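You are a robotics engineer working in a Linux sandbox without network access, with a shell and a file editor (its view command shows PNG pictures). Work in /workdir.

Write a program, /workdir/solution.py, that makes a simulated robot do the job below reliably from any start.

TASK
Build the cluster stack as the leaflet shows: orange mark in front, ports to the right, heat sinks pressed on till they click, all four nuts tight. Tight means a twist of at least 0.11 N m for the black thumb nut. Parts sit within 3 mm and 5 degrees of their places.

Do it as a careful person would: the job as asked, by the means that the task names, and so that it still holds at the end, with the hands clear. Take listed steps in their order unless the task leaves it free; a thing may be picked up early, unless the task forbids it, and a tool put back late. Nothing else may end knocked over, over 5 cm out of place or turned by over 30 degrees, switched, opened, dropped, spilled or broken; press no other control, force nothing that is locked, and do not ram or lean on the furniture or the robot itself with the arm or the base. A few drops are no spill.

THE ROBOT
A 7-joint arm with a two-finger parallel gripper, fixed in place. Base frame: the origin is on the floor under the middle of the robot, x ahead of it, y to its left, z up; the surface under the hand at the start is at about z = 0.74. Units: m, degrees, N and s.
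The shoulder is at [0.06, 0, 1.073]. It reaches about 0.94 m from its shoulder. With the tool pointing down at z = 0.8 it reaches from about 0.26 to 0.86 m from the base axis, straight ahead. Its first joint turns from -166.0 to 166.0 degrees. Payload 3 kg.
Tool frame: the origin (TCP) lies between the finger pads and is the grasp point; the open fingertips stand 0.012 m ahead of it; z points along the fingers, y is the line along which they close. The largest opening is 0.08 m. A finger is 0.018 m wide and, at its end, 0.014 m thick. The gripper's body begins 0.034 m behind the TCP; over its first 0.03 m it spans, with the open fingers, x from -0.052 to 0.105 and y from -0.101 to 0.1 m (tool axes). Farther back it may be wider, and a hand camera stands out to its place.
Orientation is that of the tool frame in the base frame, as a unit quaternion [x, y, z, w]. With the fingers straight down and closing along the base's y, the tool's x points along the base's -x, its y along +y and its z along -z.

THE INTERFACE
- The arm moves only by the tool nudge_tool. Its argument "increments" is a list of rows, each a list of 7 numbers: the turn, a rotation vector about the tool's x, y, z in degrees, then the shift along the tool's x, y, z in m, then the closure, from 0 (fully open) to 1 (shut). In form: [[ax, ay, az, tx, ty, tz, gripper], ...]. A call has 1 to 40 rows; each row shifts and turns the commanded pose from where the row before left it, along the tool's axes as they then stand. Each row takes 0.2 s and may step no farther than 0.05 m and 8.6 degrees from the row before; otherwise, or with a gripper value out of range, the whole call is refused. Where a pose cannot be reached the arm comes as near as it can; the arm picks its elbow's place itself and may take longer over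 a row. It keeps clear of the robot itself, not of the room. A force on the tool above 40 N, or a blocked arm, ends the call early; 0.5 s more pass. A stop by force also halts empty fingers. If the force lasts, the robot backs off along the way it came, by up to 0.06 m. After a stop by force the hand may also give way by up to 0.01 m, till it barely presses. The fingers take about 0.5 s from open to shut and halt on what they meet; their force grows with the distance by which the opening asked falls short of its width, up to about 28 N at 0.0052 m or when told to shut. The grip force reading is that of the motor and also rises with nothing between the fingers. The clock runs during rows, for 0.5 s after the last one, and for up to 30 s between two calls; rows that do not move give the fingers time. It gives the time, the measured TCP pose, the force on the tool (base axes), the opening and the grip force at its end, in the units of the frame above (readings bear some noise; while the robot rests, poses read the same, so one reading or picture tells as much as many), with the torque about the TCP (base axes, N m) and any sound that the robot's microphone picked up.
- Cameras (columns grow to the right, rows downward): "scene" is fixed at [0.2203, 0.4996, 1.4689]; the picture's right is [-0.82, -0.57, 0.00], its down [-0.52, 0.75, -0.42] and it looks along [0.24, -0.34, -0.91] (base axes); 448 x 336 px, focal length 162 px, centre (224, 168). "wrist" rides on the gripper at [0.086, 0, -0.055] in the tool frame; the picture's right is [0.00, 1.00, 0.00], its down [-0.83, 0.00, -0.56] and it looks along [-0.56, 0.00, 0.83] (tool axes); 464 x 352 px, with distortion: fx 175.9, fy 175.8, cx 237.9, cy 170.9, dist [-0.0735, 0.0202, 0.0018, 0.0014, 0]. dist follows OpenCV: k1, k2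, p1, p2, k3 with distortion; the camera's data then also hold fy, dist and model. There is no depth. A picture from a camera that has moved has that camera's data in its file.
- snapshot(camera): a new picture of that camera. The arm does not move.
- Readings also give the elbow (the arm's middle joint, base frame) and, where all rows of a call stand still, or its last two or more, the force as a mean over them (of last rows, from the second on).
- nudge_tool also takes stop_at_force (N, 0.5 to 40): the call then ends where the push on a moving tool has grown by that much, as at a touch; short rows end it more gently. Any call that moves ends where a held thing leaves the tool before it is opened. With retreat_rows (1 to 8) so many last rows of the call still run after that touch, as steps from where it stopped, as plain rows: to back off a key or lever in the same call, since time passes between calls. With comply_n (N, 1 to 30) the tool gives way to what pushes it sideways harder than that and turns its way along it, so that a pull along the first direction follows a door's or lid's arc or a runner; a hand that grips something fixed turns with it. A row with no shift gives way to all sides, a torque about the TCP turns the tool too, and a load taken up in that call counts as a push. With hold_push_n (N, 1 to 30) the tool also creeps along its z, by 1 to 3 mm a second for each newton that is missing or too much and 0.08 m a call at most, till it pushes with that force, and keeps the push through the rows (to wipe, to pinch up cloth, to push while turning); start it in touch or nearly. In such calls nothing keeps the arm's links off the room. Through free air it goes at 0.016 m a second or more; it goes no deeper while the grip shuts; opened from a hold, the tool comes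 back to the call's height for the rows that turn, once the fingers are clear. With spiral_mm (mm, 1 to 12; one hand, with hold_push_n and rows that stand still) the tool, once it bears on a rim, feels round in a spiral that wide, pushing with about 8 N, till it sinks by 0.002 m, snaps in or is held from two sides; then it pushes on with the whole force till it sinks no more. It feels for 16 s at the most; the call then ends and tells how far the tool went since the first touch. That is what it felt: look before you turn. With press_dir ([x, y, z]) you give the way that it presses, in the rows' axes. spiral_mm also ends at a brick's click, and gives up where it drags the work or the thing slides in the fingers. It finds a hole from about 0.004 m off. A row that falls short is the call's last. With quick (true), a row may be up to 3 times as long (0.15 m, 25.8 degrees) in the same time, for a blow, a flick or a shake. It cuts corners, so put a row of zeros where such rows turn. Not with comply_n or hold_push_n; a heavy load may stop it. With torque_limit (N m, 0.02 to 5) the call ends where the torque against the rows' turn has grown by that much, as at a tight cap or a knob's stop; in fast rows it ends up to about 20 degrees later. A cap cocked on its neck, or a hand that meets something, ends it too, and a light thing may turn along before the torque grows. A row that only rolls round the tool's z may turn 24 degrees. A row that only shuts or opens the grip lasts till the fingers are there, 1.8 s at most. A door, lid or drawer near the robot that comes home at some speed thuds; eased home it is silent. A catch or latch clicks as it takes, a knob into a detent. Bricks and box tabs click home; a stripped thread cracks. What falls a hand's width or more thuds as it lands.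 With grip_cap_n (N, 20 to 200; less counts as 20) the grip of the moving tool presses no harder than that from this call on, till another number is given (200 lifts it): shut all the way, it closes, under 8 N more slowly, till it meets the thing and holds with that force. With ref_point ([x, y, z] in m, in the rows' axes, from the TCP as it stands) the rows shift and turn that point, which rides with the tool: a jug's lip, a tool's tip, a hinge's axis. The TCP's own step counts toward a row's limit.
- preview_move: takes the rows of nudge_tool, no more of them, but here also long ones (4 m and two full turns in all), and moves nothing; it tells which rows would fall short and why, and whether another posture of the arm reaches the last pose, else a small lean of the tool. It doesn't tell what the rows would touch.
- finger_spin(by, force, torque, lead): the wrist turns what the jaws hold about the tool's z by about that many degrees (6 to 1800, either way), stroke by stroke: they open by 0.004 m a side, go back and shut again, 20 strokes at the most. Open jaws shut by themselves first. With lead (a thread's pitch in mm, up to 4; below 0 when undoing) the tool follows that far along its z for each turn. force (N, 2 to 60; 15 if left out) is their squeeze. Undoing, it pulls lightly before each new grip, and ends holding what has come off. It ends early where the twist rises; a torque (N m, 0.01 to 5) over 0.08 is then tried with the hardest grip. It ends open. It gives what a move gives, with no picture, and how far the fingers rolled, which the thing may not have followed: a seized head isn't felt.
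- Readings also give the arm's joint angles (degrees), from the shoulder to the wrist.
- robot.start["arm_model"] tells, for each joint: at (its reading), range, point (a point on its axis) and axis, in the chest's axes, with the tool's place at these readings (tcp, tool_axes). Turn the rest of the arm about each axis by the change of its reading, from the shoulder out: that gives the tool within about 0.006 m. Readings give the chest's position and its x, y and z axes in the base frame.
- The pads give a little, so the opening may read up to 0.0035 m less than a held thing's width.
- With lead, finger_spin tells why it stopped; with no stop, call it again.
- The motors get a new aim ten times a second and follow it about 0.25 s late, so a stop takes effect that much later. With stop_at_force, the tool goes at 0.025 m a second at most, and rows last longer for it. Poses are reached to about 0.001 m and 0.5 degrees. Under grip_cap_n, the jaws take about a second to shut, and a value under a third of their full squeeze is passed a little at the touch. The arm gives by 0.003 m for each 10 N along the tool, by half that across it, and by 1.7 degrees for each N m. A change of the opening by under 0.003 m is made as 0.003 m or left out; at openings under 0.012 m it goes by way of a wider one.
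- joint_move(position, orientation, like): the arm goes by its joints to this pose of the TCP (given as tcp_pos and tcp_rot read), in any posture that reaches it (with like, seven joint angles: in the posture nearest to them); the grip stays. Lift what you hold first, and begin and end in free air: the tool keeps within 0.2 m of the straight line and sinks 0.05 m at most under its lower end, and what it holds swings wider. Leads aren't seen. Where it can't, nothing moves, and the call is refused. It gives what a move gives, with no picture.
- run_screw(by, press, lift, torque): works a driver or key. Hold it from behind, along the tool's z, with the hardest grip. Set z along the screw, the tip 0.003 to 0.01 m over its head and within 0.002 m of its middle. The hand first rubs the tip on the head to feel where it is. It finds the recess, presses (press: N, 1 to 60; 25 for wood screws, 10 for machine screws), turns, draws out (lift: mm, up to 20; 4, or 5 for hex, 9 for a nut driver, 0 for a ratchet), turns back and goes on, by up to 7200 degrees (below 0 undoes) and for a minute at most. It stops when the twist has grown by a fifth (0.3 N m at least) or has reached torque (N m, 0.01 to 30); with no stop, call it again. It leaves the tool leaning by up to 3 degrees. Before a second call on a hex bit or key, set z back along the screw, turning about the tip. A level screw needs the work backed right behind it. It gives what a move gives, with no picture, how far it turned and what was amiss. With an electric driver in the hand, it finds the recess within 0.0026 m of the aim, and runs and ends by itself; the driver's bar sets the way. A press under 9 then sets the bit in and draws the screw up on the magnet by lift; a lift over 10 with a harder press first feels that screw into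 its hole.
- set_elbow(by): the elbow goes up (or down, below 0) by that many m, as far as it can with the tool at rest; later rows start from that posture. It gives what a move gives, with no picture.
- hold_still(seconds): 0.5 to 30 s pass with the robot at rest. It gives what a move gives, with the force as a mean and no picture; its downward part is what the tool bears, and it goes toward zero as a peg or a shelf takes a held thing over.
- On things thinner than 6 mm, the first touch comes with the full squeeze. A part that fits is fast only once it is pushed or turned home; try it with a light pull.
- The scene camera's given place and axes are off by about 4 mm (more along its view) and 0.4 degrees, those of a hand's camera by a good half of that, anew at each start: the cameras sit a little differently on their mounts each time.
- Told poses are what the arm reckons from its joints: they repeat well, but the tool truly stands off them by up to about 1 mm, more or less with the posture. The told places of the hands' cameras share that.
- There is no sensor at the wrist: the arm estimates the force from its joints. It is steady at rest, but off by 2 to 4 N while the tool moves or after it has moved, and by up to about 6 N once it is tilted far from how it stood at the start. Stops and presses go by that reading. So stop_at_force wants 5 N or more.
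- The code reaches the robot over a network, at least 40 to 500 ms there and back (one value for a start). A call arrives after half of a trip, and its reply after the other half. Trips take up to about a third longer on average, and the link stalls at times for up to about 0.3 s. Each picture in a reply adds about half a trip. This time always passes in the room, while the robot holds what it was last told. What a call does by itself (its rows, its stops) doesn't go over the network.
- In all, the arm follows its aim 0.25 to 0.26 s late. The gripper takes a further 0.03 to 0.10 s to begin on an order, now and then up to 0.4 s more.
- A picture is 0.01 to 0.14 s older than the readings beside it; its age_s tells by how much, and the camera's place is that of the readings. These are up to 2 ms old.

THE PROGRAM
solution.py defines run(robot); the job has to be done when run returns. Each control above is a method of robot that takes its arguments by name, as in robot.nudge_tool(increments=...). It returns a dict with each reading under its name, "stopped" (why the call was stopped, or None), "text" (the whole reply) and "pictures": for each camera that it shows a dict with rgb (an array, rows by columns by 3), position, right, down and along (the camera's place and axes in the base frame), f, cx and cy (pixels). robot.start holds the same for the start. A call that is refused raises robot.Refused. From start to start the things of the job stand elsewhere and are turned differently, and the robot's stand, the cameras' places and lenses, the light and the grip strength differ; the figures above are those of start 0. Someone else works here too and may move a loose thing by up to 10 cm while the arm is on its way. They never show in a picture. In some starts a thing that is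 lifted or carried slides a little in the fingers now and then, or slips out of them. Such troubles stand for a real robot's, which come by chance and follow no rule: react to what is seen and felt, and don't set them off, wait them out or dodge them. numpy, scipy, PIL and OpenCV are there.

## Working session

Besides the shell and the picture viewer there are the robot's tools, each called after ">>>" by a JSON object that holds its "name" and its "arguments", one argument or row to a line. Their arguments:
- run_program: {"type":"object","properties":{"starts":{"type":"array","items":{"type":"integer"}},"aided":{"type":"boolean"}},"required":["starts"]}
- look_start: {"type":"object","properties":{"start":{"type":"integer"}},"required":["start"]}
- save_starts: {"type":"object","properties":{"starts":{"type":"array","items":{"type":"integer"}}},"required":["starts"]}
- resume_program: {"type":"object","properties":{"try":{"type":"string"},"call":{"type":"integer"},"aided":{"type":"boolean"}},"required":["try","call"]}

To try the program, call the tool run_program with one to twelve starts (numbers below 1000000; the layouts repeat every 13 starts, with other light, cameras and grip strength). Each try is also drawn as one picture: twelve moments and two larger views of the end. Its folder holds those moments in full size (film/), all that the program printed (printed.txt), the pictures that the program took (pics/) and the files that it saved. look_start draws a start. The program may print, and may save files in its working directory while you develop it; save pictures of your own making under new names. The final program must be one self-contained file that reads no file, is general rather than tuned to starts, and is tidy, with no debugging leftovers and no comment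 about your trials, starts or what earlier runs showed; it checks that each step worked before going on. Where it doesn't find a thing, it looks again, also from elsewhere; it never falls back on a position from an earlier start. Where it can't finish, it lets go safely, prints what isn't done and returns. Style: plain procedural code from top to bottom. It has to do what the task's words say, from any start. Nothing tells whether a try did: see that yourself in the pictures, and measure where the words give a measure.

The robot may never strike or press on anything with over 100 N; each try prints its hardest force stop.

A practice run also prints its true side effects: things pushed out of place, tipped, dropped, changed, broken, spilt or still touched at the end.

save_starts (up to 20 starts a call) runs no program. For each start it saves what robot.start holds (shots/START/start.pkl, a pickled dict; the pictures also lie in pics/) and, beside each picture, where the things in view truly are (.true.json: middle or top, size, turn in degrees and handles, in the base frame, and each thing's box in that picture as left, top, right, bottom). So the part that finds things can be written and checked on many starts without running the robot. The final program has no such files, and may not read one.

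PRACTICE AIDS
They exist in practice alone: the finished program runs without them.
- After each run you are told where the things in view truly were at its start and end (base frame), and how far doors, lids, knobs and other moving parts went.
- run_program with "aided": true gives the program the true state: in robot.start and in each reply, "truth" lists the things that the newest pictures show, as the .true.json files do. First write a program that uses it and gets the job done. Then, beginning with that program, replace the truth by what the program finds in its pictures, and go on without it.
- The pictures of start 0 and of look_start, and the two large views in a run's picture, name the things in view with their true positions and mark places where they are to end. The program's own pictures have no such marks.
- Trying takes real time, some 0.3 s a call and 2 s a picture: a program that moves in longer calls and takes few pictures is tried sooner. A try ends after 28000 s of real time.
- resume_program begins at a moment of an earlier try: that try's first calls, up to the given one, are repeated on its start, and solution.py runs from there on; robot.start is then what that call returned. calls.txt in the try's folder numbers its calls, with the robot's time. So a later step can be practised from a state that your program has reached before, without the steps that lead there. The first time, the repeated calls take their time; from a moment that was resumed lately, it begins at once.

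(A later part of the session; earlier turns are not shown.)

```bash
cd /workdir && ls && ls runs | tail -5 && cat runs/023_start8/log.txt | head -100 && wc -l src/*.py devrun.py dev.py
```

```text
__pycache__
ba.py
ba2.pkl
body.py
body10.py
body14.py
build.sh
dev.py
devrun.py
explib.py
joint.py
lib10.py
lib15.py
maps.py
mkmaps.py
mont.py
o.py
o1.txt
o2.py
o2.txt
pics
plantest.py
q.py
runs
shots
solution.py
src
start0
t1.py
t2.py
v
vis0.py
021_start22
021_start23
021_start24
022_start25
023_start8
   9   12  calibrate -> False base [492.2 297.6 740. ] y-33.2 t0.0 s0.85 lens [0. 0. 0.] [0. 0. 0.]
  15   22  calibrate -> False base [492.2 297.6 740. ] y-32.8 t0.0 s0.85 lens [0. 0. 0.] [0. 0. 0.]
  27   41  calibrate -> False base [491.2 298.  740. ] y-32.3 t0.0 s0.85 lens [0. 0. 0.] [0. 0. 0.]
  27   41  recover v14 
  28   46  recover -> lea(689,471|0.8) tra(245,632|0.9)
  36   59  calibrate -> False base [491.8 297.6 740. ] y-33.4 t0.0 s0.83 lens [0. 0. 0.] [0. 0. 0.]
  42   70  calibrate -> False base [491.7 298.  740. ] y-32.7 t0.0 s0.80 lens [0. 0. 0.] [0. 0. 0.]
  54   90  calibrate -> False base [492.3 297.5 740. ] y-33.9 t0.0 s0.83 lens [0. 0. 0.] [0. 0. 0.]
  54   90  recover v27 
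  55   96  recover -> lea(689,471|0.8) tra(245,631|0.9)
  56   97  end real 93 cpu 22
  279 src/a_core.py
  129 src/b_models.py
  111 src/c_motion.py
  123 src/d_room.py
  190 src/e_find.py
  115 src/f_plan.py
  164 src/g_map.py
  356 src/h_job.py
   61 devrun.py
   69 dev.py
 1597 total
```

```bash
cd /workdir && cat src/a_core.py src/b_models.py
```

```text
import itertools

import cv2
import numpy as np
from scipy.spatial import cKDTree
from scipy.spatial.transform import Rotation

# Lengths are in mm and angles in degrees. A pose is a 4 x 4 matrix in the robot's base frame.

UP = np.array([0.0, 0.0, 1.0])
S = {}  # what the robot knows: its own state, the camera's calibration and the map of things


class Mishap(Exception):
    """A step did not work out."""


def need(condition, complaint):
    if not condition:
        raise Mishap(complaint)


# ---------------------------------------------------------------- geometry

def pose(at=(0, 0, 0), yaw=0.0, turn=None):
    T = np.eye(4)
    T[:3, :3] = Rotation.from_rotvec((0, 0, yaw) if turn is None else turn, degrees=True).as_matrix()
    T[:3, 3] = at
    return T


def inv(T):
    out = np.eye(4)
    out[:3, :3] = T[:3, :3].T
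    out[:3, 3] = -T[:3, :3].T @ T[:3, 3]
    return out


def carry(T, points):
    return np.asarray(points, float) @ T[:3, :3].T + T[:3, 3]


def shifted(T, by):
    return pose(by) @ T


def turn_of(T):
    return Rotation.from_matrix(T[:3, :3]).as_rotvec(degrees=True)


def yaw_of(T):
    return np.degrees(np.arctan2(T[1, 0], T[0, 0]))


def tilt_of(T):
    return np.degrees(np.arccos(min(1.0, abs(T[2, 2]))))


def wrap(angle, period=360.0):
    return (angle + period / 2) % period - period / 2


def norm(v):
    return np.linalg.norm(v, axis=-1)


def unit(v):
    return v / np.maximum(norm(v), 1e-9)[..., None]


def grid(*axes):
    return np.stack(np.meshgrid(*axes, indexing="ij"), -1).reshape(-1, len(axes)).astype(float)


def nudged(T, step):
    """T shifted by step[:3] and turned about its own origin by step[3:], along the base axes."""
    out = pose(turn=step[3:]) @ T
    out[:3, 3] = T[:3, 3] + step[:3]
    return out


# ---------------------------------------------------------------- pictures

def make_view(picture, tool, opening):
    axes = np.column_stack([picture["right"], picture["down"], picture["along"]])
    told = pose(1000 * np.asarray(picture["position"]), turn=Rotation.from_matrix(axes).as_rotvec(degrees=True))
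    return {"rgb": np.float32(picture["rgb"]), "told": told, "tool": tool, "opening": opening, "held": [],
            "focal": np.array([picture["f"], picture.get("fy", picture["f"])]),
            "centre": np.array([picture["cx"], picture["cy"]]) - 0.5,
            "dist": np.asarray(picture.get("dist", np.zeros(5)), float)}


def eye(view):
    return view["told"] @ S["lens_shift"]


def project(view, points, camera=None):
    q = carry(inv(eye(view) if camera is None else camera), points)
    depth = np.maximum(q[..., 2], 1e-3)
    x, y = np.clip(q[..., 0] / depth, -3, 3), np.clip(q[..., 1] / depth, -3, 3)
    k1, k2, p1, p2, k3 = view["dist"]
    r = x * x + y * y
    radial = 1 + r * (k1 + r * (k2 + r * k3))
    u = x * radial + 2 * p1 * x * y + p2 * (r + 2 * x * x)
    v = y * radial + 2 * p2 * x * y + p1 * (r + 2 * y * y)
    return np.stack([u, v], -1) * view["focal"] + view["centre"]


def rays(view, pixels):
    flat = (np.asarray(pixels, float).reshape(-1, 1, 2) - view["centre"]) / view["focal"]
    flat = cv2.undistortPoints(flat, np.eye(3), view["dist"]).reshape(-1, 2)
    return unit(np.column_stack([flat, np.ones(len(flat))]) @ eye(view)[:3, :3].T)


def on_level(view, pixels, z):
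    ray, origin = rays(view, pixels), eye(view)[:3, 3]
    return origin + ray * ((z - origin[2]) / np.minimum(ray[:, 2], -1e-3))[:, None]


def sample(image, pixels, how=cv2.INTER_LINEAR):
    flat = np.float32(pixels).reshape(-1, 2)
    padded = np.concatenate([flat, np.zeros((1024 - len(flat) % 1024, 2), np.float32)]).reshape(-1, 1024, 2)
    values = cv2.remap(image, padded, None, how, borderMode=cv2.BORDER_REPLICATE)
    return values.reshape(-1, *image.shape[2:])[:len(flat)].reshape(pixels.shape[:-1] + image.shape[2:])


def in_picture(view, pixels, margin=3):
    rows, columns = view["rgb"].shape[:2]
    return np.all((pixels > margin) & (pixels < [columns - 1 - margin, rows - 1 - margin]), axis=-1)


def hidden(origin, points, blockers):
    """Which points lie behind a box, seen from origin. Blockers are (pose, boxes as low and high corners)."""
    out = np.zeros(len(points), bool)
    for T, boxes in blockers:
        start = carry(inv(T), points)[:, None]
        way = carry(inv(T), origin) - start
        way[np.abs(way) < 1e-9] = 1e-9
        a, b = (boxes[:, 0] + 0.1 - start) / way, (boxes[:, 1] - 0.1 - start) / way
        enter, leave = np.minimum(a, b).max(-1), np.maximum(a, b).min(-1)
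        out |= ((enter < leave) & (leave > 0) & (enter < 1)).any(-1)
    return out


def box(x0, x1, y0, y1, z0, z1):
    return [[min(x0, x1), min(y0, y1), z0], [max(x0, x1), max(y0, y1), z1]]


def finger_boxes(opening, spare=0.0):
    steps = [(0, 14, 9, -8, 12), (4, 20, 10, -18, -8), (8, 27, 11, -36, -18)]
    return np.array([box(-half - spare, half + spare, side * (opening / 2 + inner - spare),
                         side * (opening / 2 + outer + spare), z0, z1 + spare)
                     for inner, outer, half, z0, z1 in steps for side in (-1, 1)], float)


def in_the_way(view):
    """The hand and what it holds, as blockers."""
    hand = np.concatenate([finger_boxes(view["opening"], 1.5), [box(-40, 26, -105, 105, -45, -32)]])
    return [(view["tool"], hand), *view["held"]]


def in_sight(view, points, blockers=()):
    blockers = [*blockers, *in_the_way(view)]
    return in_picture(view, project(view, points)) & ~hidden(eye(view)[:3, 3], points, blockers)


# ---------------------------------------------------------------- edge fitting

def edge(points, outward, colour=(0, 0, 0), wall=0.0, weight=1.0):
    """Rows of: point, outward direction, direction along the edge, colour inside less outside, wall, weight."""
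    points, outward = np.asarray(points, float), np.asarray(outward, float)
    rest = np.tile([*unit(np.array(colour, float)), wall, weight], (len(points), 1))
    return np.hstack([points, np.broadcast_to(outward, points.shape),
                      np.broadcast_to(np.cross(UP, outward), points.shape), rest])


def ring(x, y, z, radius, count, **kind):
    angle = np.linspace(0, 2 * np.pi, count, endpoint=False)
    outward = np.column_stack([np.cos(angle), np.sin(angle), 0 * angle])
    return edge([x, y, z] + radius * outward, outward, **kind)


def rim(x, y, z, length, width, corner=1.5, pitch=3.0, **kind):
    parts = []
    for outward, reach, span in (((1, 0, 0), length, width), ((-1, 0, 0), length, width),
                                 ((0, 1, 0), width, length), ((0, -1, 0), width, length)):
        count = max(1, round((span - 2 * corner) / pitch))
        along = ((np.arange(count) + 0.5) / count - 0.5) * (span - 2 * corner)
        middle = np.array([x, y, z]) + np.array(outward) * reach / 2
        parts.append(edge(middle + along[:, None] * np.cross(UP, outward), outward, **kind))
    return np.vstack(parts)


def flanks(posts, origin):
    """The outlines of upright cylinders (x, y, radius, low, high, colour) as seen from origin."""
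    parts = []
    for x, y, radius, low, high, colour in posts:
        toward = np.array([origin[0] - x, origin[1] - y, 0.0])
        share = radius / max(norm(toward), 1e-6)
        if share > 0.3:
            continue
        for side in (-1, 1):
            outward = share * unit(toward) + side * np.sqrt(1 - share ** 2) * np.cross(UP, unit(toward))
            heights = np.linspace(low, high, max(2, round((high - low) / 2.5)))
            part = edge([x, y, 0] + radius * outward + heights[:, None] * UP, outward, colour)
            part[:, 6:9] = UP
            parts.append(part)
    return parts


def probes(view, model, T, blockers):
    """The model's edge points that this view shows well, and their normals in the picture."""
    origin = carry(inv(T), eye(view)[:3, 3])
    rows = np.vstack([model["edges"]] + flanks(model["posts"], origin))
    at, outward, along, wall = rows[:, :3], rows[:, 3:6], rows[:, 6:9], rows[:, 12]
    pixel = project(view, carry(T, at))
    tangent = unit(project(view, carry(T, at + 0.2 * along)) - pixel)
    normal = np.column_stack([tangent[:, 1], -tangent[:, 0]])
    normal *= np.sign(np.sum(normal * (project(view, carry(T, at + 0.2 * outward)) - pixel), 1))[:, None]
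    foot = np.sum(normal * (project(view, carry(T, at - wall[:, None] * UP)) - pixel), 1)
    keep = (foot < 0.5) | (foot > 3.5)
    blockers = [*blockers, (T, model["boxes"])]
    for aside in (-0.7, 0.7):
        keep &= in_sight(view, carry(T, at + aside * outward + 0.2 * UP), blockers)
    return rows[keep], pixel[keep], normal[keep]


def find_edges(view, rows, pixel, normal, reach):
    """For each probe: how far along its normal the edge lies (px), and how clear it is (0 to 1)."""
    steps = np.arange(-reach - 1.5, reach + 1.6, 0.5)
    line = sample(view["rgb"], pixel[:, None] + steps[None, :, None] * normal[:, None], cv2.INTER_CUBIC)
    drop = (line[:, :-4] + line[:, 1:-3] - line[:, 3:-1] - line[:, 4:]) / 3
    colour = rows[:, None, 9:12]
    strength = np.where(norm(colour) > 0, np.sum(drop * colour, -1), norm(drop))
    strength /= line.mean((1, 2))[:, None] + 40
    left, middle, right = strength[:, :-2], strength[:, 1:-1], strength[:, 2:]
    peaks = np.where((middle >= left) & (middle > right), np.sqrt(np.maximum(middle, 0)), 0)
    best = np.argmax(peaks * np.exp(-(steps[3:-3] / reach) ** 2), 1)
    left, middle, right, peak = (a[np.arange(len(best)), best] for a in (left, middle, right, peaks))
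    fine = np.clip(0.25 * (left - right) / np.minimum(left - 2 * middle + right, -1e-9), -0.25, 0.25)
    return steps[3:-3][best] + fine, np.clip((peak ** 2 - 0.012) / 0.04, 0, 1)


def fit_edges(views, model, T, free, blockers=(), reaches=(4, 3, 2, 1.5), lens=False):
    """Moves T (and with lens the camera on its mount) till the model's edges lie on those in the views.

    free lists how far each of x, y, z and the three turns may be off; 0 holds it. Returns the pose and
    the share of its visible edges that the pictures confirm."""
    spread = np.array([*free, *([5, 5, 5, 0.3, 0.3, 0.3] if lens else [0] * 6)], float)
    active = np.flatnonzero(spread)
    first_pose, first_lens, x, support = T, S["lens_shift"], np.zeros(12), 0.0
    for reach in reaches:
        found = []
        for view in views:
            rows, pixel, normal = probes(view, model, T, blockers)
            if len(rows):
                offset, clear = find_edges(view, rows, pixel, normal, reach)
                found.append((view, rows[:, :3], pixel + offset[:, None] * normal, normal, clear, rows[:, 13]))
        if not found:
            return T, 0.0

        def misses(x):
            moved, shift = nudged(first_pose, x[:6]), first_lens @ pose(x[6:9], turn=x[9:])
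            return np.concatenate([np.sum(normal * (project(view, carry(moved, at), view["told"] @ shift) - seen), 1)
                                   for view, at, seen, normal, _, _ in found])

        clear, weight = (np.concatenate([entry[k] for entry in found]) for k in (4, 5))
        miss = misses(x)
        slope = np.column_stack([(misses(x + 0.01 * np.eye(12)[k]) - miss) / 0.01 for k in active])
        step, prior = np.zeros(len(active)), 1 / spread[active] ** 2
        for scale in np.geomspace(reach, max(0.35, reach / 5), 6):
            trust = clear * weight / (1 + ((miss + slope @ step) / scale) ** 2)
            step = -np.linalg.solve(slope.T @ (slope * trust[:, None]) + np.diag(prior),
                                    slope.T @ (trust * miss) + prior * x[active])
        x[active] += step
        T, S["lens_shift"] = nudged(first_pose, x[:6]), first_lens @ pose(x[6:9], turn=x[9:])
        confirmed = (clear > 0.3) & (np.abs(miss + slope @ step) < 0.8)
        support = np.sum(weight * confirmed) / max(weight.sum(), 12)
    return T, support


# ---------------------------------------------------------------- the parts
# Every part has its origin in the middle of its underside.

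RODS = np.array([(39, 22), (-39, 22), (-39, -22), (39, -22)], float)
ROD_TIP, STANDOFF, PCB, SPACER, COVER, NUT, SINK = 82.0, 22.0, 1.6, 22.0, 4.0, 11.0, 15.0
CHIP = np.array([-8.0, -2.0, PCB + 2.2])
DARK, LIGHT = (-1, -1, -1), (1, 1, 1)
PLAIN, BLACK, WHITE, ORANGE, GREEN, BLUE, PALE, WOOD = range(8)


def skin(boxes, pitch=4.0):
    """Points on the faces of boxes."""
    parts = []
    for low, high in np.array(boxes, float):
        points = grid(*(np.linspace(a, b, int(np.ceil((b - a) / pitch)) + 1) for a, b in zip(low, high)))
        parts.append(points[np.any((points == low) | (points == high), axis=1)])
    return np.vstack(parts)


def drum(x, y, radius, low, high):
    heights = np.linspace(low, high, int((high - low) / 4) + 2)
    return np.vstack([[x, y, high], *(ring(x, y, z, radius, max(4, round(2 * radius)))[:, :3] for z in heights)])


def column(x, y, half, low, high):
    return box(x - half, x + half, y - half, y + half, low, high)


def paint(points, colour, weight):
    """Rows of: point, colour, weight. With a weight below 0 the points must not have that colour."""
    return np.column_stack([points[:, :3], np.tile([colour, weight / len(points)], (len(points), 1))])


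def patch(x0, x1, y0, y1, z, colour, weight, pitch=6.0):
    xs, ys = (np.linspace(a, b, round((b - a) / pitch) + 1) for a, b in ((x0, x1), (y0, y1)))
    return paint(grid(xs, ys, [z]), colour, weight)


def part(stencil, boxes, edges=(), posts=(), hull=None):
    """Colours to look for, boxes that hide what lies behind, edges and round posts to fit, points to keep off."""
    return {"stencil": np.vstack(stencil), "boxes": np.array(boxes, float), "posts": list(posts),
            "edges": np.vstack([np.zeros((0, 14)), *edges]), "hull": skin(boxes) if hull is None else hull}


def base_model():
    plate = rim(0, 0, 12, 120, 82, corner=14, pitch=7)
    stencil = [paint(plate, PLAIN, 0.55), patch(-9, 9, -42, -38, 12, ORANGE, 0.45, 4), paint(plate, WOOD, -0.25),
               paint(rim(0, 0, 8, 144, 106, pitch=8), PLAIN, -0.55), paint(rim(0, -43, 12, 36, 18), ORANGE, -0.2)]
    edges = [rim(0, 0, 11.4, 128.6, 90.7, corner=11, wall=11, weight=0.6),
             rim(0, -40.15, 12.15, 24.3, 9.3, pitch=2, colour=(1, 0.3, -0.6)),
             *(ring(x, y, STANDOFF, 4.25, 12, colour=(1, 1, -0.3)) for x, y in RODS)]
    boxes = [box(-64, 64, -45, 45, 0, 11), *(column(x, y, 1.2, STANDOFF, 81) for x, y in RODS),
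             *(column(x, y, 2.5, 11, STANDOFF) for x, y in RODS)]
    hull = np.vstack([skin([box(-65, 65, -46, 46, 0, 12)], 6), *(drum(x, y, 2, STANDOFF, ROD_TIP) for x, y in RODS),
                      *(drum(x, y, 4.5, 12, STANDOFF) for x, y in RODS)])
    return part(stencil, boxes, edges, [(x, y, 2.0, 72, 79, LIGHT) for x, y in RODS], hull)


def board_model(colour, gold):
    stencil = [patch(6, 21, -18, 17, PCB, colour, 0.3), patch(-30, 4, 12, 17, PCB, colour, 0.15),
               patch(-30, 4, -20, -16, PCB, colour, 0.15), patch(-44, -32, 10, 15, PCB, colour, 0.1),
               patch(-44, -32, -15, -10, PCB, colour, 0.1), patch(26, 32, 19, 27, PCB, colour, 0.1, 4),
               patch(19, 32, -27, -19, PCB, colour, 0.1, 4),
               paint(rim(0, 0, 0, 99, 65, pitch=6), colour, -0.45), patch(30, 45, -12, 12, PCB + 15, colour, -0.25),
               patch(-15, -1, -9, 5, CHIP[2], colour, -0.2), patch(-25, 20, 24, 24, PCB + 8.5, colour, -0.1)]
    edges = [rim(0, 0, PCB - 0.4, 92.4, 58.4, pitch=4, wall=0.6, weight=0.4),
             *(ring(x, y, PCB, 4.3, 14, colour=gold) for x, y in RODS),
             rim(-8, -2, CHIP[2], 20.8, 21, weight=0.5), rim(-34.1, 0, PCB + 1.5, 12, 14, weight=0.5),
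             rim(37.5, 7.8, PCB + 15, 21, 14.3, colour=LIGHT, weight=0.4),
             rim(37.5, -7.7, PCB + 13.2, 21, 14.6, colour=LIGHT, weight=0.4)]
    boxes = [box(-46, 46, -29, 29, 0, PCB - 0.5), box(27, 48, 0.5, 15, 0, PCB + 15),
             box(27, 48, -15, -0.5, 0, PCB + 13.2), box(-28, 23, 21.5, 26.5, 0, PCB + 8.5),
             box(-28, 15, -29, -22.5, 0, PCB + 3)]
    return part(stencil, boxes, edges)


def cover_model():
    stencil = [paint(rim(0, 0, COVER, 86, 52, pitch=6), ORANGE, 1), paint(rim(0, 0, 2, 101, 67, pitch=6), ORANGE, -1)]
    edges = [rim(0, 0, COVER, 92, 58, wall=COVER, weight=0.6),
             *(ring(x, y, COVER, 2.3, 12, colour=DARK) for x, y in RODS)]
    return part(stencil, [box(-46, 46, -29, 29, 0, COVER)], edges)


def sink_model():
    stencil = [patch(-11, 11, -11, 11, SINK, PLAIN, 1, 3.7), paint(rim(0, 0, 11, 36, 36), PLAIN, -1)]
    edges = [rim(x, y, SINK, 2.95, 2.95, corner=0, colour=LIGHT) for x, y in 4.86 * (grid(range(6), range(6)) - 2.5)]
    return part(stencil, [column(0, 0, 13.5, 0, SINK)], edges)


def spacer_model():
    stencil = [paint(ring(0, 0, SPACER, 4.2, 12), WHITE, 1), paint(ring(0, 0, SPACER, 10, 16), WHITE, -1)]
    edges = [ring(0, 0, SPACER, 6, 24), ring(0, 0, SPACER, 2.5, 12, colour=DARK), ring(0, 0, 0, 6, 16, weight=0.4)]
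    return part(stencil, [column(0, 0, 4.2, 0, SPACER)], edges, [(0, 0, 6, 3, SPACER - 2, (0, 0, 0))],
                drum(0, 0, 6, 0, SPACER))


def nut_model():
    stencil = [paint(ring(0, 0, NUT, 6, 12), BLACK, 1), paint(ring(0, 0, NUT, 13.5, 16), BLACK, -1)]
    edges = [ring(0, 0, NUT, 9, 32, wall=NUT), ring(0, 0, NUT, 2, 10, colour=DARK)]
    return part(stencil, [column(0, 0, 5.8, 0, NUT)], edges, [(0, 0, 9, 2, NUT - 2, DARK)], drum(0, 0, 9, 0, NUT))


def rest_model():
    stencil = [paint(rim(0, 0, 5, 350, 26, pitch=10), PALE, 1), paint(rim(0, 0, 3, 374, 50, pitch=10), PALE, -1)]
    return part(stencil, [box(-180, 180, -18, 18, 0, 5)], hull=skin([box(-182, 182, -18, 18, 0, 16)]))


def tray_model():
    inside, outside = rim(0, 0, 15, 190, 190, pitch=14), rim(0, 0, 15, 240, 240, pitch=14)
    stencil = [paint(inside, WHITE, 0.5), paint(inside, PLAIN, 0.5), paint(outside, PLAIN, -1)]
    return part(stencil, [column(0, 0, 108, 0, 8)], hull=skin([column(0, 0, 108, 0, 24)], 8))


def leaflet_model():
    """It stands on its x axis and leans back toward its y."""
    lean = pose(turn=(55, 0, 0))
    along = np.linspace(-200, 200, 31)
    stencil = [paint(carry(lean, grid(along, [8, 20], [0])), WHITE, 0.6), paint(grid(along, [-10], [0]), WHITE, -0.7),
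               paint(carry(lean, grid(along, [110, 220], [0])), PLAIN, 0.4),
               paint(carry(lean, grid([-224, 224], [0, 12, 24], [0])), WHITE, -0.3)]
    face = carry(lean, grid(np.arange(-240, 241, 10), np.arange(0, 330, 10), [4]))
    return part(stencil, [box(-210, 210, 40, 190, 0, 50), box(-210, 210, 100, 190, 0, 130)], hull=face)


MODELS = {"base": base_model(), "green": board_model(GREEN, (1, 0, -0.4)), "blue": board_model(BLUE, (1, 0.5, -1)),
          "cover": cover_model(), "sink": sink_model(), "spacer": spacer_model(), "nut": nut_model(),
          "rest": rest_model(), "tray": tray_model(), "leaflet": leaflet_model()}
```

```bash
cd /workdir && cat src/c_motion.py src/d_room.py
```

```text
# ---------------------------------------------------------------- moving the arm

SHOULDER = np.array([60.0, 0.0, 1073.0])
FINGERS_DOWN = pose(turn=(0, 180, 0))


def tool_pose(at, yaw, lean=(0, 0, 0)):
    """Fingers down with the camera looking toward yaw, then leant by a rotation vector."""
    return pose(at, turn=lean) @ pose(yaw=yaw) @ FINGERS_DOWN


def bearing(at):
    return np.degrees(np.arctan2(at[1] - SHOULDER[1], at[0] - SHOULDER[0]))


def tool_angles(T):
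    """The yaw, counted within the turn that the wrist allows at this place, and the lean."""
    axis = np.cross(-UP, T[:3, 2])
    lean = unit(axis) * np.degrees(np.arctan2(norm(axis), -T[2, 2]))
    middle = bearing(T[:3, 3]) + 45
    return middle + wrap(yaw_of(pose(turn=-lean) @ T @ FINGERS_DOWN) - middle), lean


def note(reply):
    S["reply"] = reply
    S["tool"] = pose(1000 * np.array(reply["tcp_pos"]),
                     turn=Rotation.from_quat(reply["tcp_rot"]).as_rotvec(degrees=True))
    S["opening"] = 1000 * reply["width"]
    S["heard"] += str(reply.get("heard", ""))
    return reply


def follow(path, opening=None, rest=0, **options):
    """Runs through a list of tool poses. Returns whether the arm got to the last one."""
    if opening is not None:
        S["closure"] = float(np.clip(1 - opening / 80, 0, 1))
    path = list(path) + [path[-1]] * rest
    for first in range(0, len(path), 40):
        rows = []
        for T in path[first:first + 40]:
            step = inv(S["aim"]) @ T
            rows.append([*map(float, turn_of(step)), *map(float, step[:3, 3] / 1000), S["closure"]])
            S["aim"] = T
        reply = note(S["robot"].nudge_tool(increments=rows, **options))
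        halted = reply["stopped"] or "out of reach" in reply["text"]
        if halted:
            S["aim"] = S["tool"]
        if S["held"] and S["opening"] < S["held"]["width"] - 5:
            S["lost"], S["held"] = S["tool"][:3, 3], None
            raise Mishap("it slipped out of the fingers")
        if halted:
            return False
    return True


def line(start, goal, step=40.0, turn=8.0):
    (yaw0, lean0), (yaw1, lean1) = tool_angles(start), tool_angles(goal)
    way = goal[:3, 3] - start[:3, 3]
    count = int(np.ceil(max(1e-6, norm(way) / step, (abs(yaw1 - yaw0) + norm(lean1 - lean0)) / turn)))
    return [tool_pose(start[:3, 3] + t * way, yaw0 + t * (yaw1 - yaw0), lean0 + t * (lean1 - lean0))
            for t in np.arange(1, count + 1) / count]


def move(*goals, step=40.0, **options):
    path = [S["aim"]]
    for goal in goals:
        path += line(path[-1], goal, step)
    return follow(path[1:], **options)


def look():
    """A picture from the hand. Its camera's place is also the finest reading of the tool's pose."""
    view = make_view(S["robot"].snapshot(camera="wrist")["pictures"]["wrist"], S["tool"], S["opening"])
    S["mounts"].append(inv(S["tool"]) @ view["told"])
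    mounts = np.array(S["mounts"])
    mount = pose(mounts[:, :3, 3].mean(0), turn=Rotation.from_matrix(mounts[:, :3, :3]).mean().as_rotvec(degrees=True))
    S["mount"], view["tool"] = mount, view["told"] @ inv(mount)
    S["tool"], S["view"] = view["tool"], view
    view["held"] = held_blockers(view["tool"])
    return view


def held_blockers(tool):
    held = S["held"]
    return [(tool @ held["grip"], MODELS[held["kind"]]["boxes"] + [[-3.5], [3.5]])] if held else []


def settle(goal, within, tries=7):
    """Corrects the aim till the tool is at the goal. The arm skips tiny steps, so each goes by way of a rise."""
    for attempt in range(tries):
        view = look()
        miss = np.array([*(goal[:3, 3] - S["tool"][:3, 3]), *turn_of(goal @ inv(S["tool"]))])
        if (norm(miss[:2]) < within and abs(miss[2]) < 0.9 and norm(miss[3:]) < 0.5) or attempt == tries - 1:
            return view
        need(norm(miss[:3]) < 15 and norm(miss[3:]) < 6, "the arm does not get where it is sent")
        aim = nudged(S["aim"], miss * (0.7 if attempt else 1))
        need(follow([shifted(aim, 2.5 * UP), aim]), "the arm was stopped")


def push(way, step, force=7):
    """Moves straight on till something resists. Returns how much of the way is left."""
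    start = S["tool"][:3, 3]
    if move(shifted(S["aim"], way), step=step, stop_at_force=force):
        return 0.0
    return max(0.0, norm(way) - (S["tool"][:3, 3] - start) @ unit(way))


def set_fingers(opening):
    follow([S["aim"]], opening=opening)


# ---------------------------------------------------------------- keeping clear and in reach

BODY = np.array([box(-18, 18, -104, 104, -300, -33), box(-33, 33, -104, 104, -300, -57),
                 box(-54, 0, -21, 21, -300, -44), box(0, 106, -28, 28, -300, -57),
                 box(68, 106, -24, 24, -300, -36), box(-60, 60, -60, 60, -300, -110)], float)
CORNERS = grid((0, 1), (0, 1), (0, 1))


def hand_boxes(opening):
    fingers = finger_boxes(opening)
    fingers[:, 0, 2] = -36
    return np.concatenate([fingers, BODY])


def gap_to(boxes, points):
    """The least distance between points and boxes; below 0 where a point is inside."""
    beyond = np.maximum(boxes[:, 0] - points[:, None], points[:, None] - boxes[:, 1])
    deepest = np.min(np.maximum(np.maximum(beyond[..., 0], beyond[..., 1]), beyond[..., 2]), initial=99.0)
    return deepest if deepest < 0 else np.sqrt(np.min(np.maximum(beyond, 0) ** 2 @ np.ones(3), initial=1e4))


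def clearance(tool, opening, points):
    """The least gap between the hand and points, as far as it is under 15."""
    x, y, z = (local := carry(inv(tool), points)).T
    fingers = (np.abs(x) < 26) & (np.abs(y) < opening / 2 + 42) & (z < 27)
    body = (np.abs(x - 23) < 98) & (np.abs(y) < 119) & (z < -18)
    return min(gap_to(hand_boxes(opening)[:6], local[fingers]), gap_to(BODY, local[body]), 15)


def corners_of(boxes):
    return boxes[:, :1] + CORNERS * (boxes[:, 1:] - boxes[:, :1])


def over_table(tool, opening):
    """How far the hand's lowest corner is above the table."""
    return carry(tool, corners_of(hand_boxes(opening)))[..., 2].min() - S["table"]


def reach_left(tool, turn=138):
    """How much farther the wrist could go from the shoulder; -99 where the last joint runs out of turn."""
    if abs(tool_angles(tool)[0] - bearing(tool[:3, 3]) - 45) > turn:
        return -99.0
    way = tool[:3, 3] - 207 * tool[:3, 2] - SHOULDER
    along = way @ tool[:3, 2]
    return 717 - np.hypot(along, norm(way - along * tool[:3, 2]) - 88)


def stack_things():
    base = S["base"]
    return [base, *({"kind": kind, "pose": base["pose"] @ seat} for kind, seat in S["stack"])] if base else []


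def everything(but=None):
    return [thing for thing in S["loose"] + stack_things() if thing is not but]


def hull_of(things):
    return np.vstack([np.zeros((0, 3)), *(carry(thing["pose"], MODELS[thing["kind"]]["hull"]) for thing in things)])


def room(tool, points):
    """The least gap round the hand and what it holds."""
    gap = min(clearance(tool, S["opening"], points), over_table(tool, S["opening"]))
    for T, boxes in held_blockers(tool):
        near = points[norm(points - T[:3, 3]) < 90]
        gap = min(gap, gap_to(boxes, carry(inv(T), near)), carry(T, corners_of(boxes))[..., 2].min() - S["table"])
    return gap


def outward(at):
    return unit(np.array([at[0] - SHOULDER[0], at[1] - SHOULDER[1], 0.0]))


def go(goal):
    """Rises as far as it must, crosses over and comes straight down to the goal."""
    points, start = hull_of(everything()), S["aim"]
    for back, height in itertools.product((0, 80, 200), np.arange(max(start[2, 3], goal[2, 3]), 1110, 15)):
        first, last = (shifted(T, (height - T[2, 3]) * UP) for T in (start, goal))
        inner = [shifted(T, -back * outward(T[:3, 3])) for T in (first, last)] if back else []
        corners = [first, *inner, last]
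        across = (T for a, b in zip(corners, corners[1:]) for T in [a, *line(a, b, 12, 4)])
        if all(room(T, points) > 10 and reach_left(T, 170) > -1 for T in across):
            break
    else:
        raise Mishap("there is no clear way")
    path = [start]
    for corner in [*corners, goal]:
        if not np.allclose(corner, path[-1], atol=1e-3):
            path += [*line(path[-1], corner, 25 if S["held"] else 40), corner]
    need(len(path) == 1 or follow(path[1:-1]), "the arm was stopped on its way")


def viewpoint(target, radius, turn, height):
    """A clear pose, about height above the target and turned by turn, from which the camera sees round it."""
    things, out = everything(), outward(target)
    points, sights = hull_of(things), ring(*target, radius, 12)[:, :3]
    blockers = blockers_of([thing for thing in things if 50 < norm(thing["pose"][:2, 3] - target[:2]) < 200])
    choices = sorted(grid((0, 20, 40, 65, 100), (0, 30, 60, 100, 150), (0, 14, 28), (0, 35)), key=lambda c: c.sum())
    for share in (0.8, 0.4):
        for rise, back, lean, beyond in choices:
            T = tool_pose(target + (height + rise) * UP - back * out, bearing(target) + turn, lean * np.cross(out, UP))
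            T = T @ pose((-beyond, 0, 0))
            view = dict(S["view"], tool=T, told=T @ S["mount"], held=held_blockers(T), opening=S["opening"])
            if reach_left(T) > 6 and in_sight(view, sights, blockers).mean() > share and room(T, points) > 14:
                return T
    return None


def look_round(target, radius, height, turns=(-65, 20, 105)):
    """Pictures of a place from several sides, beginning on the side that the hand is nearest to."""
    now = tool_angles(S["aim"])[0] - bearing(S["aim"][:3, 3])
    views = []
    for turn in turns if abs(turns[0] - now) < abs(turns[-1] - now) else turns[::-1]:
        T = viewpoint(target, radius, turn, height)
        if T is not None:
            go(T)
            if abs(S["reply"]["joint angles"][2]) > 25:
                note(S["robot"].set_elbow(by=0.3))
            views.append(look())
    need(views, "there is no place to look from")
    return views
```

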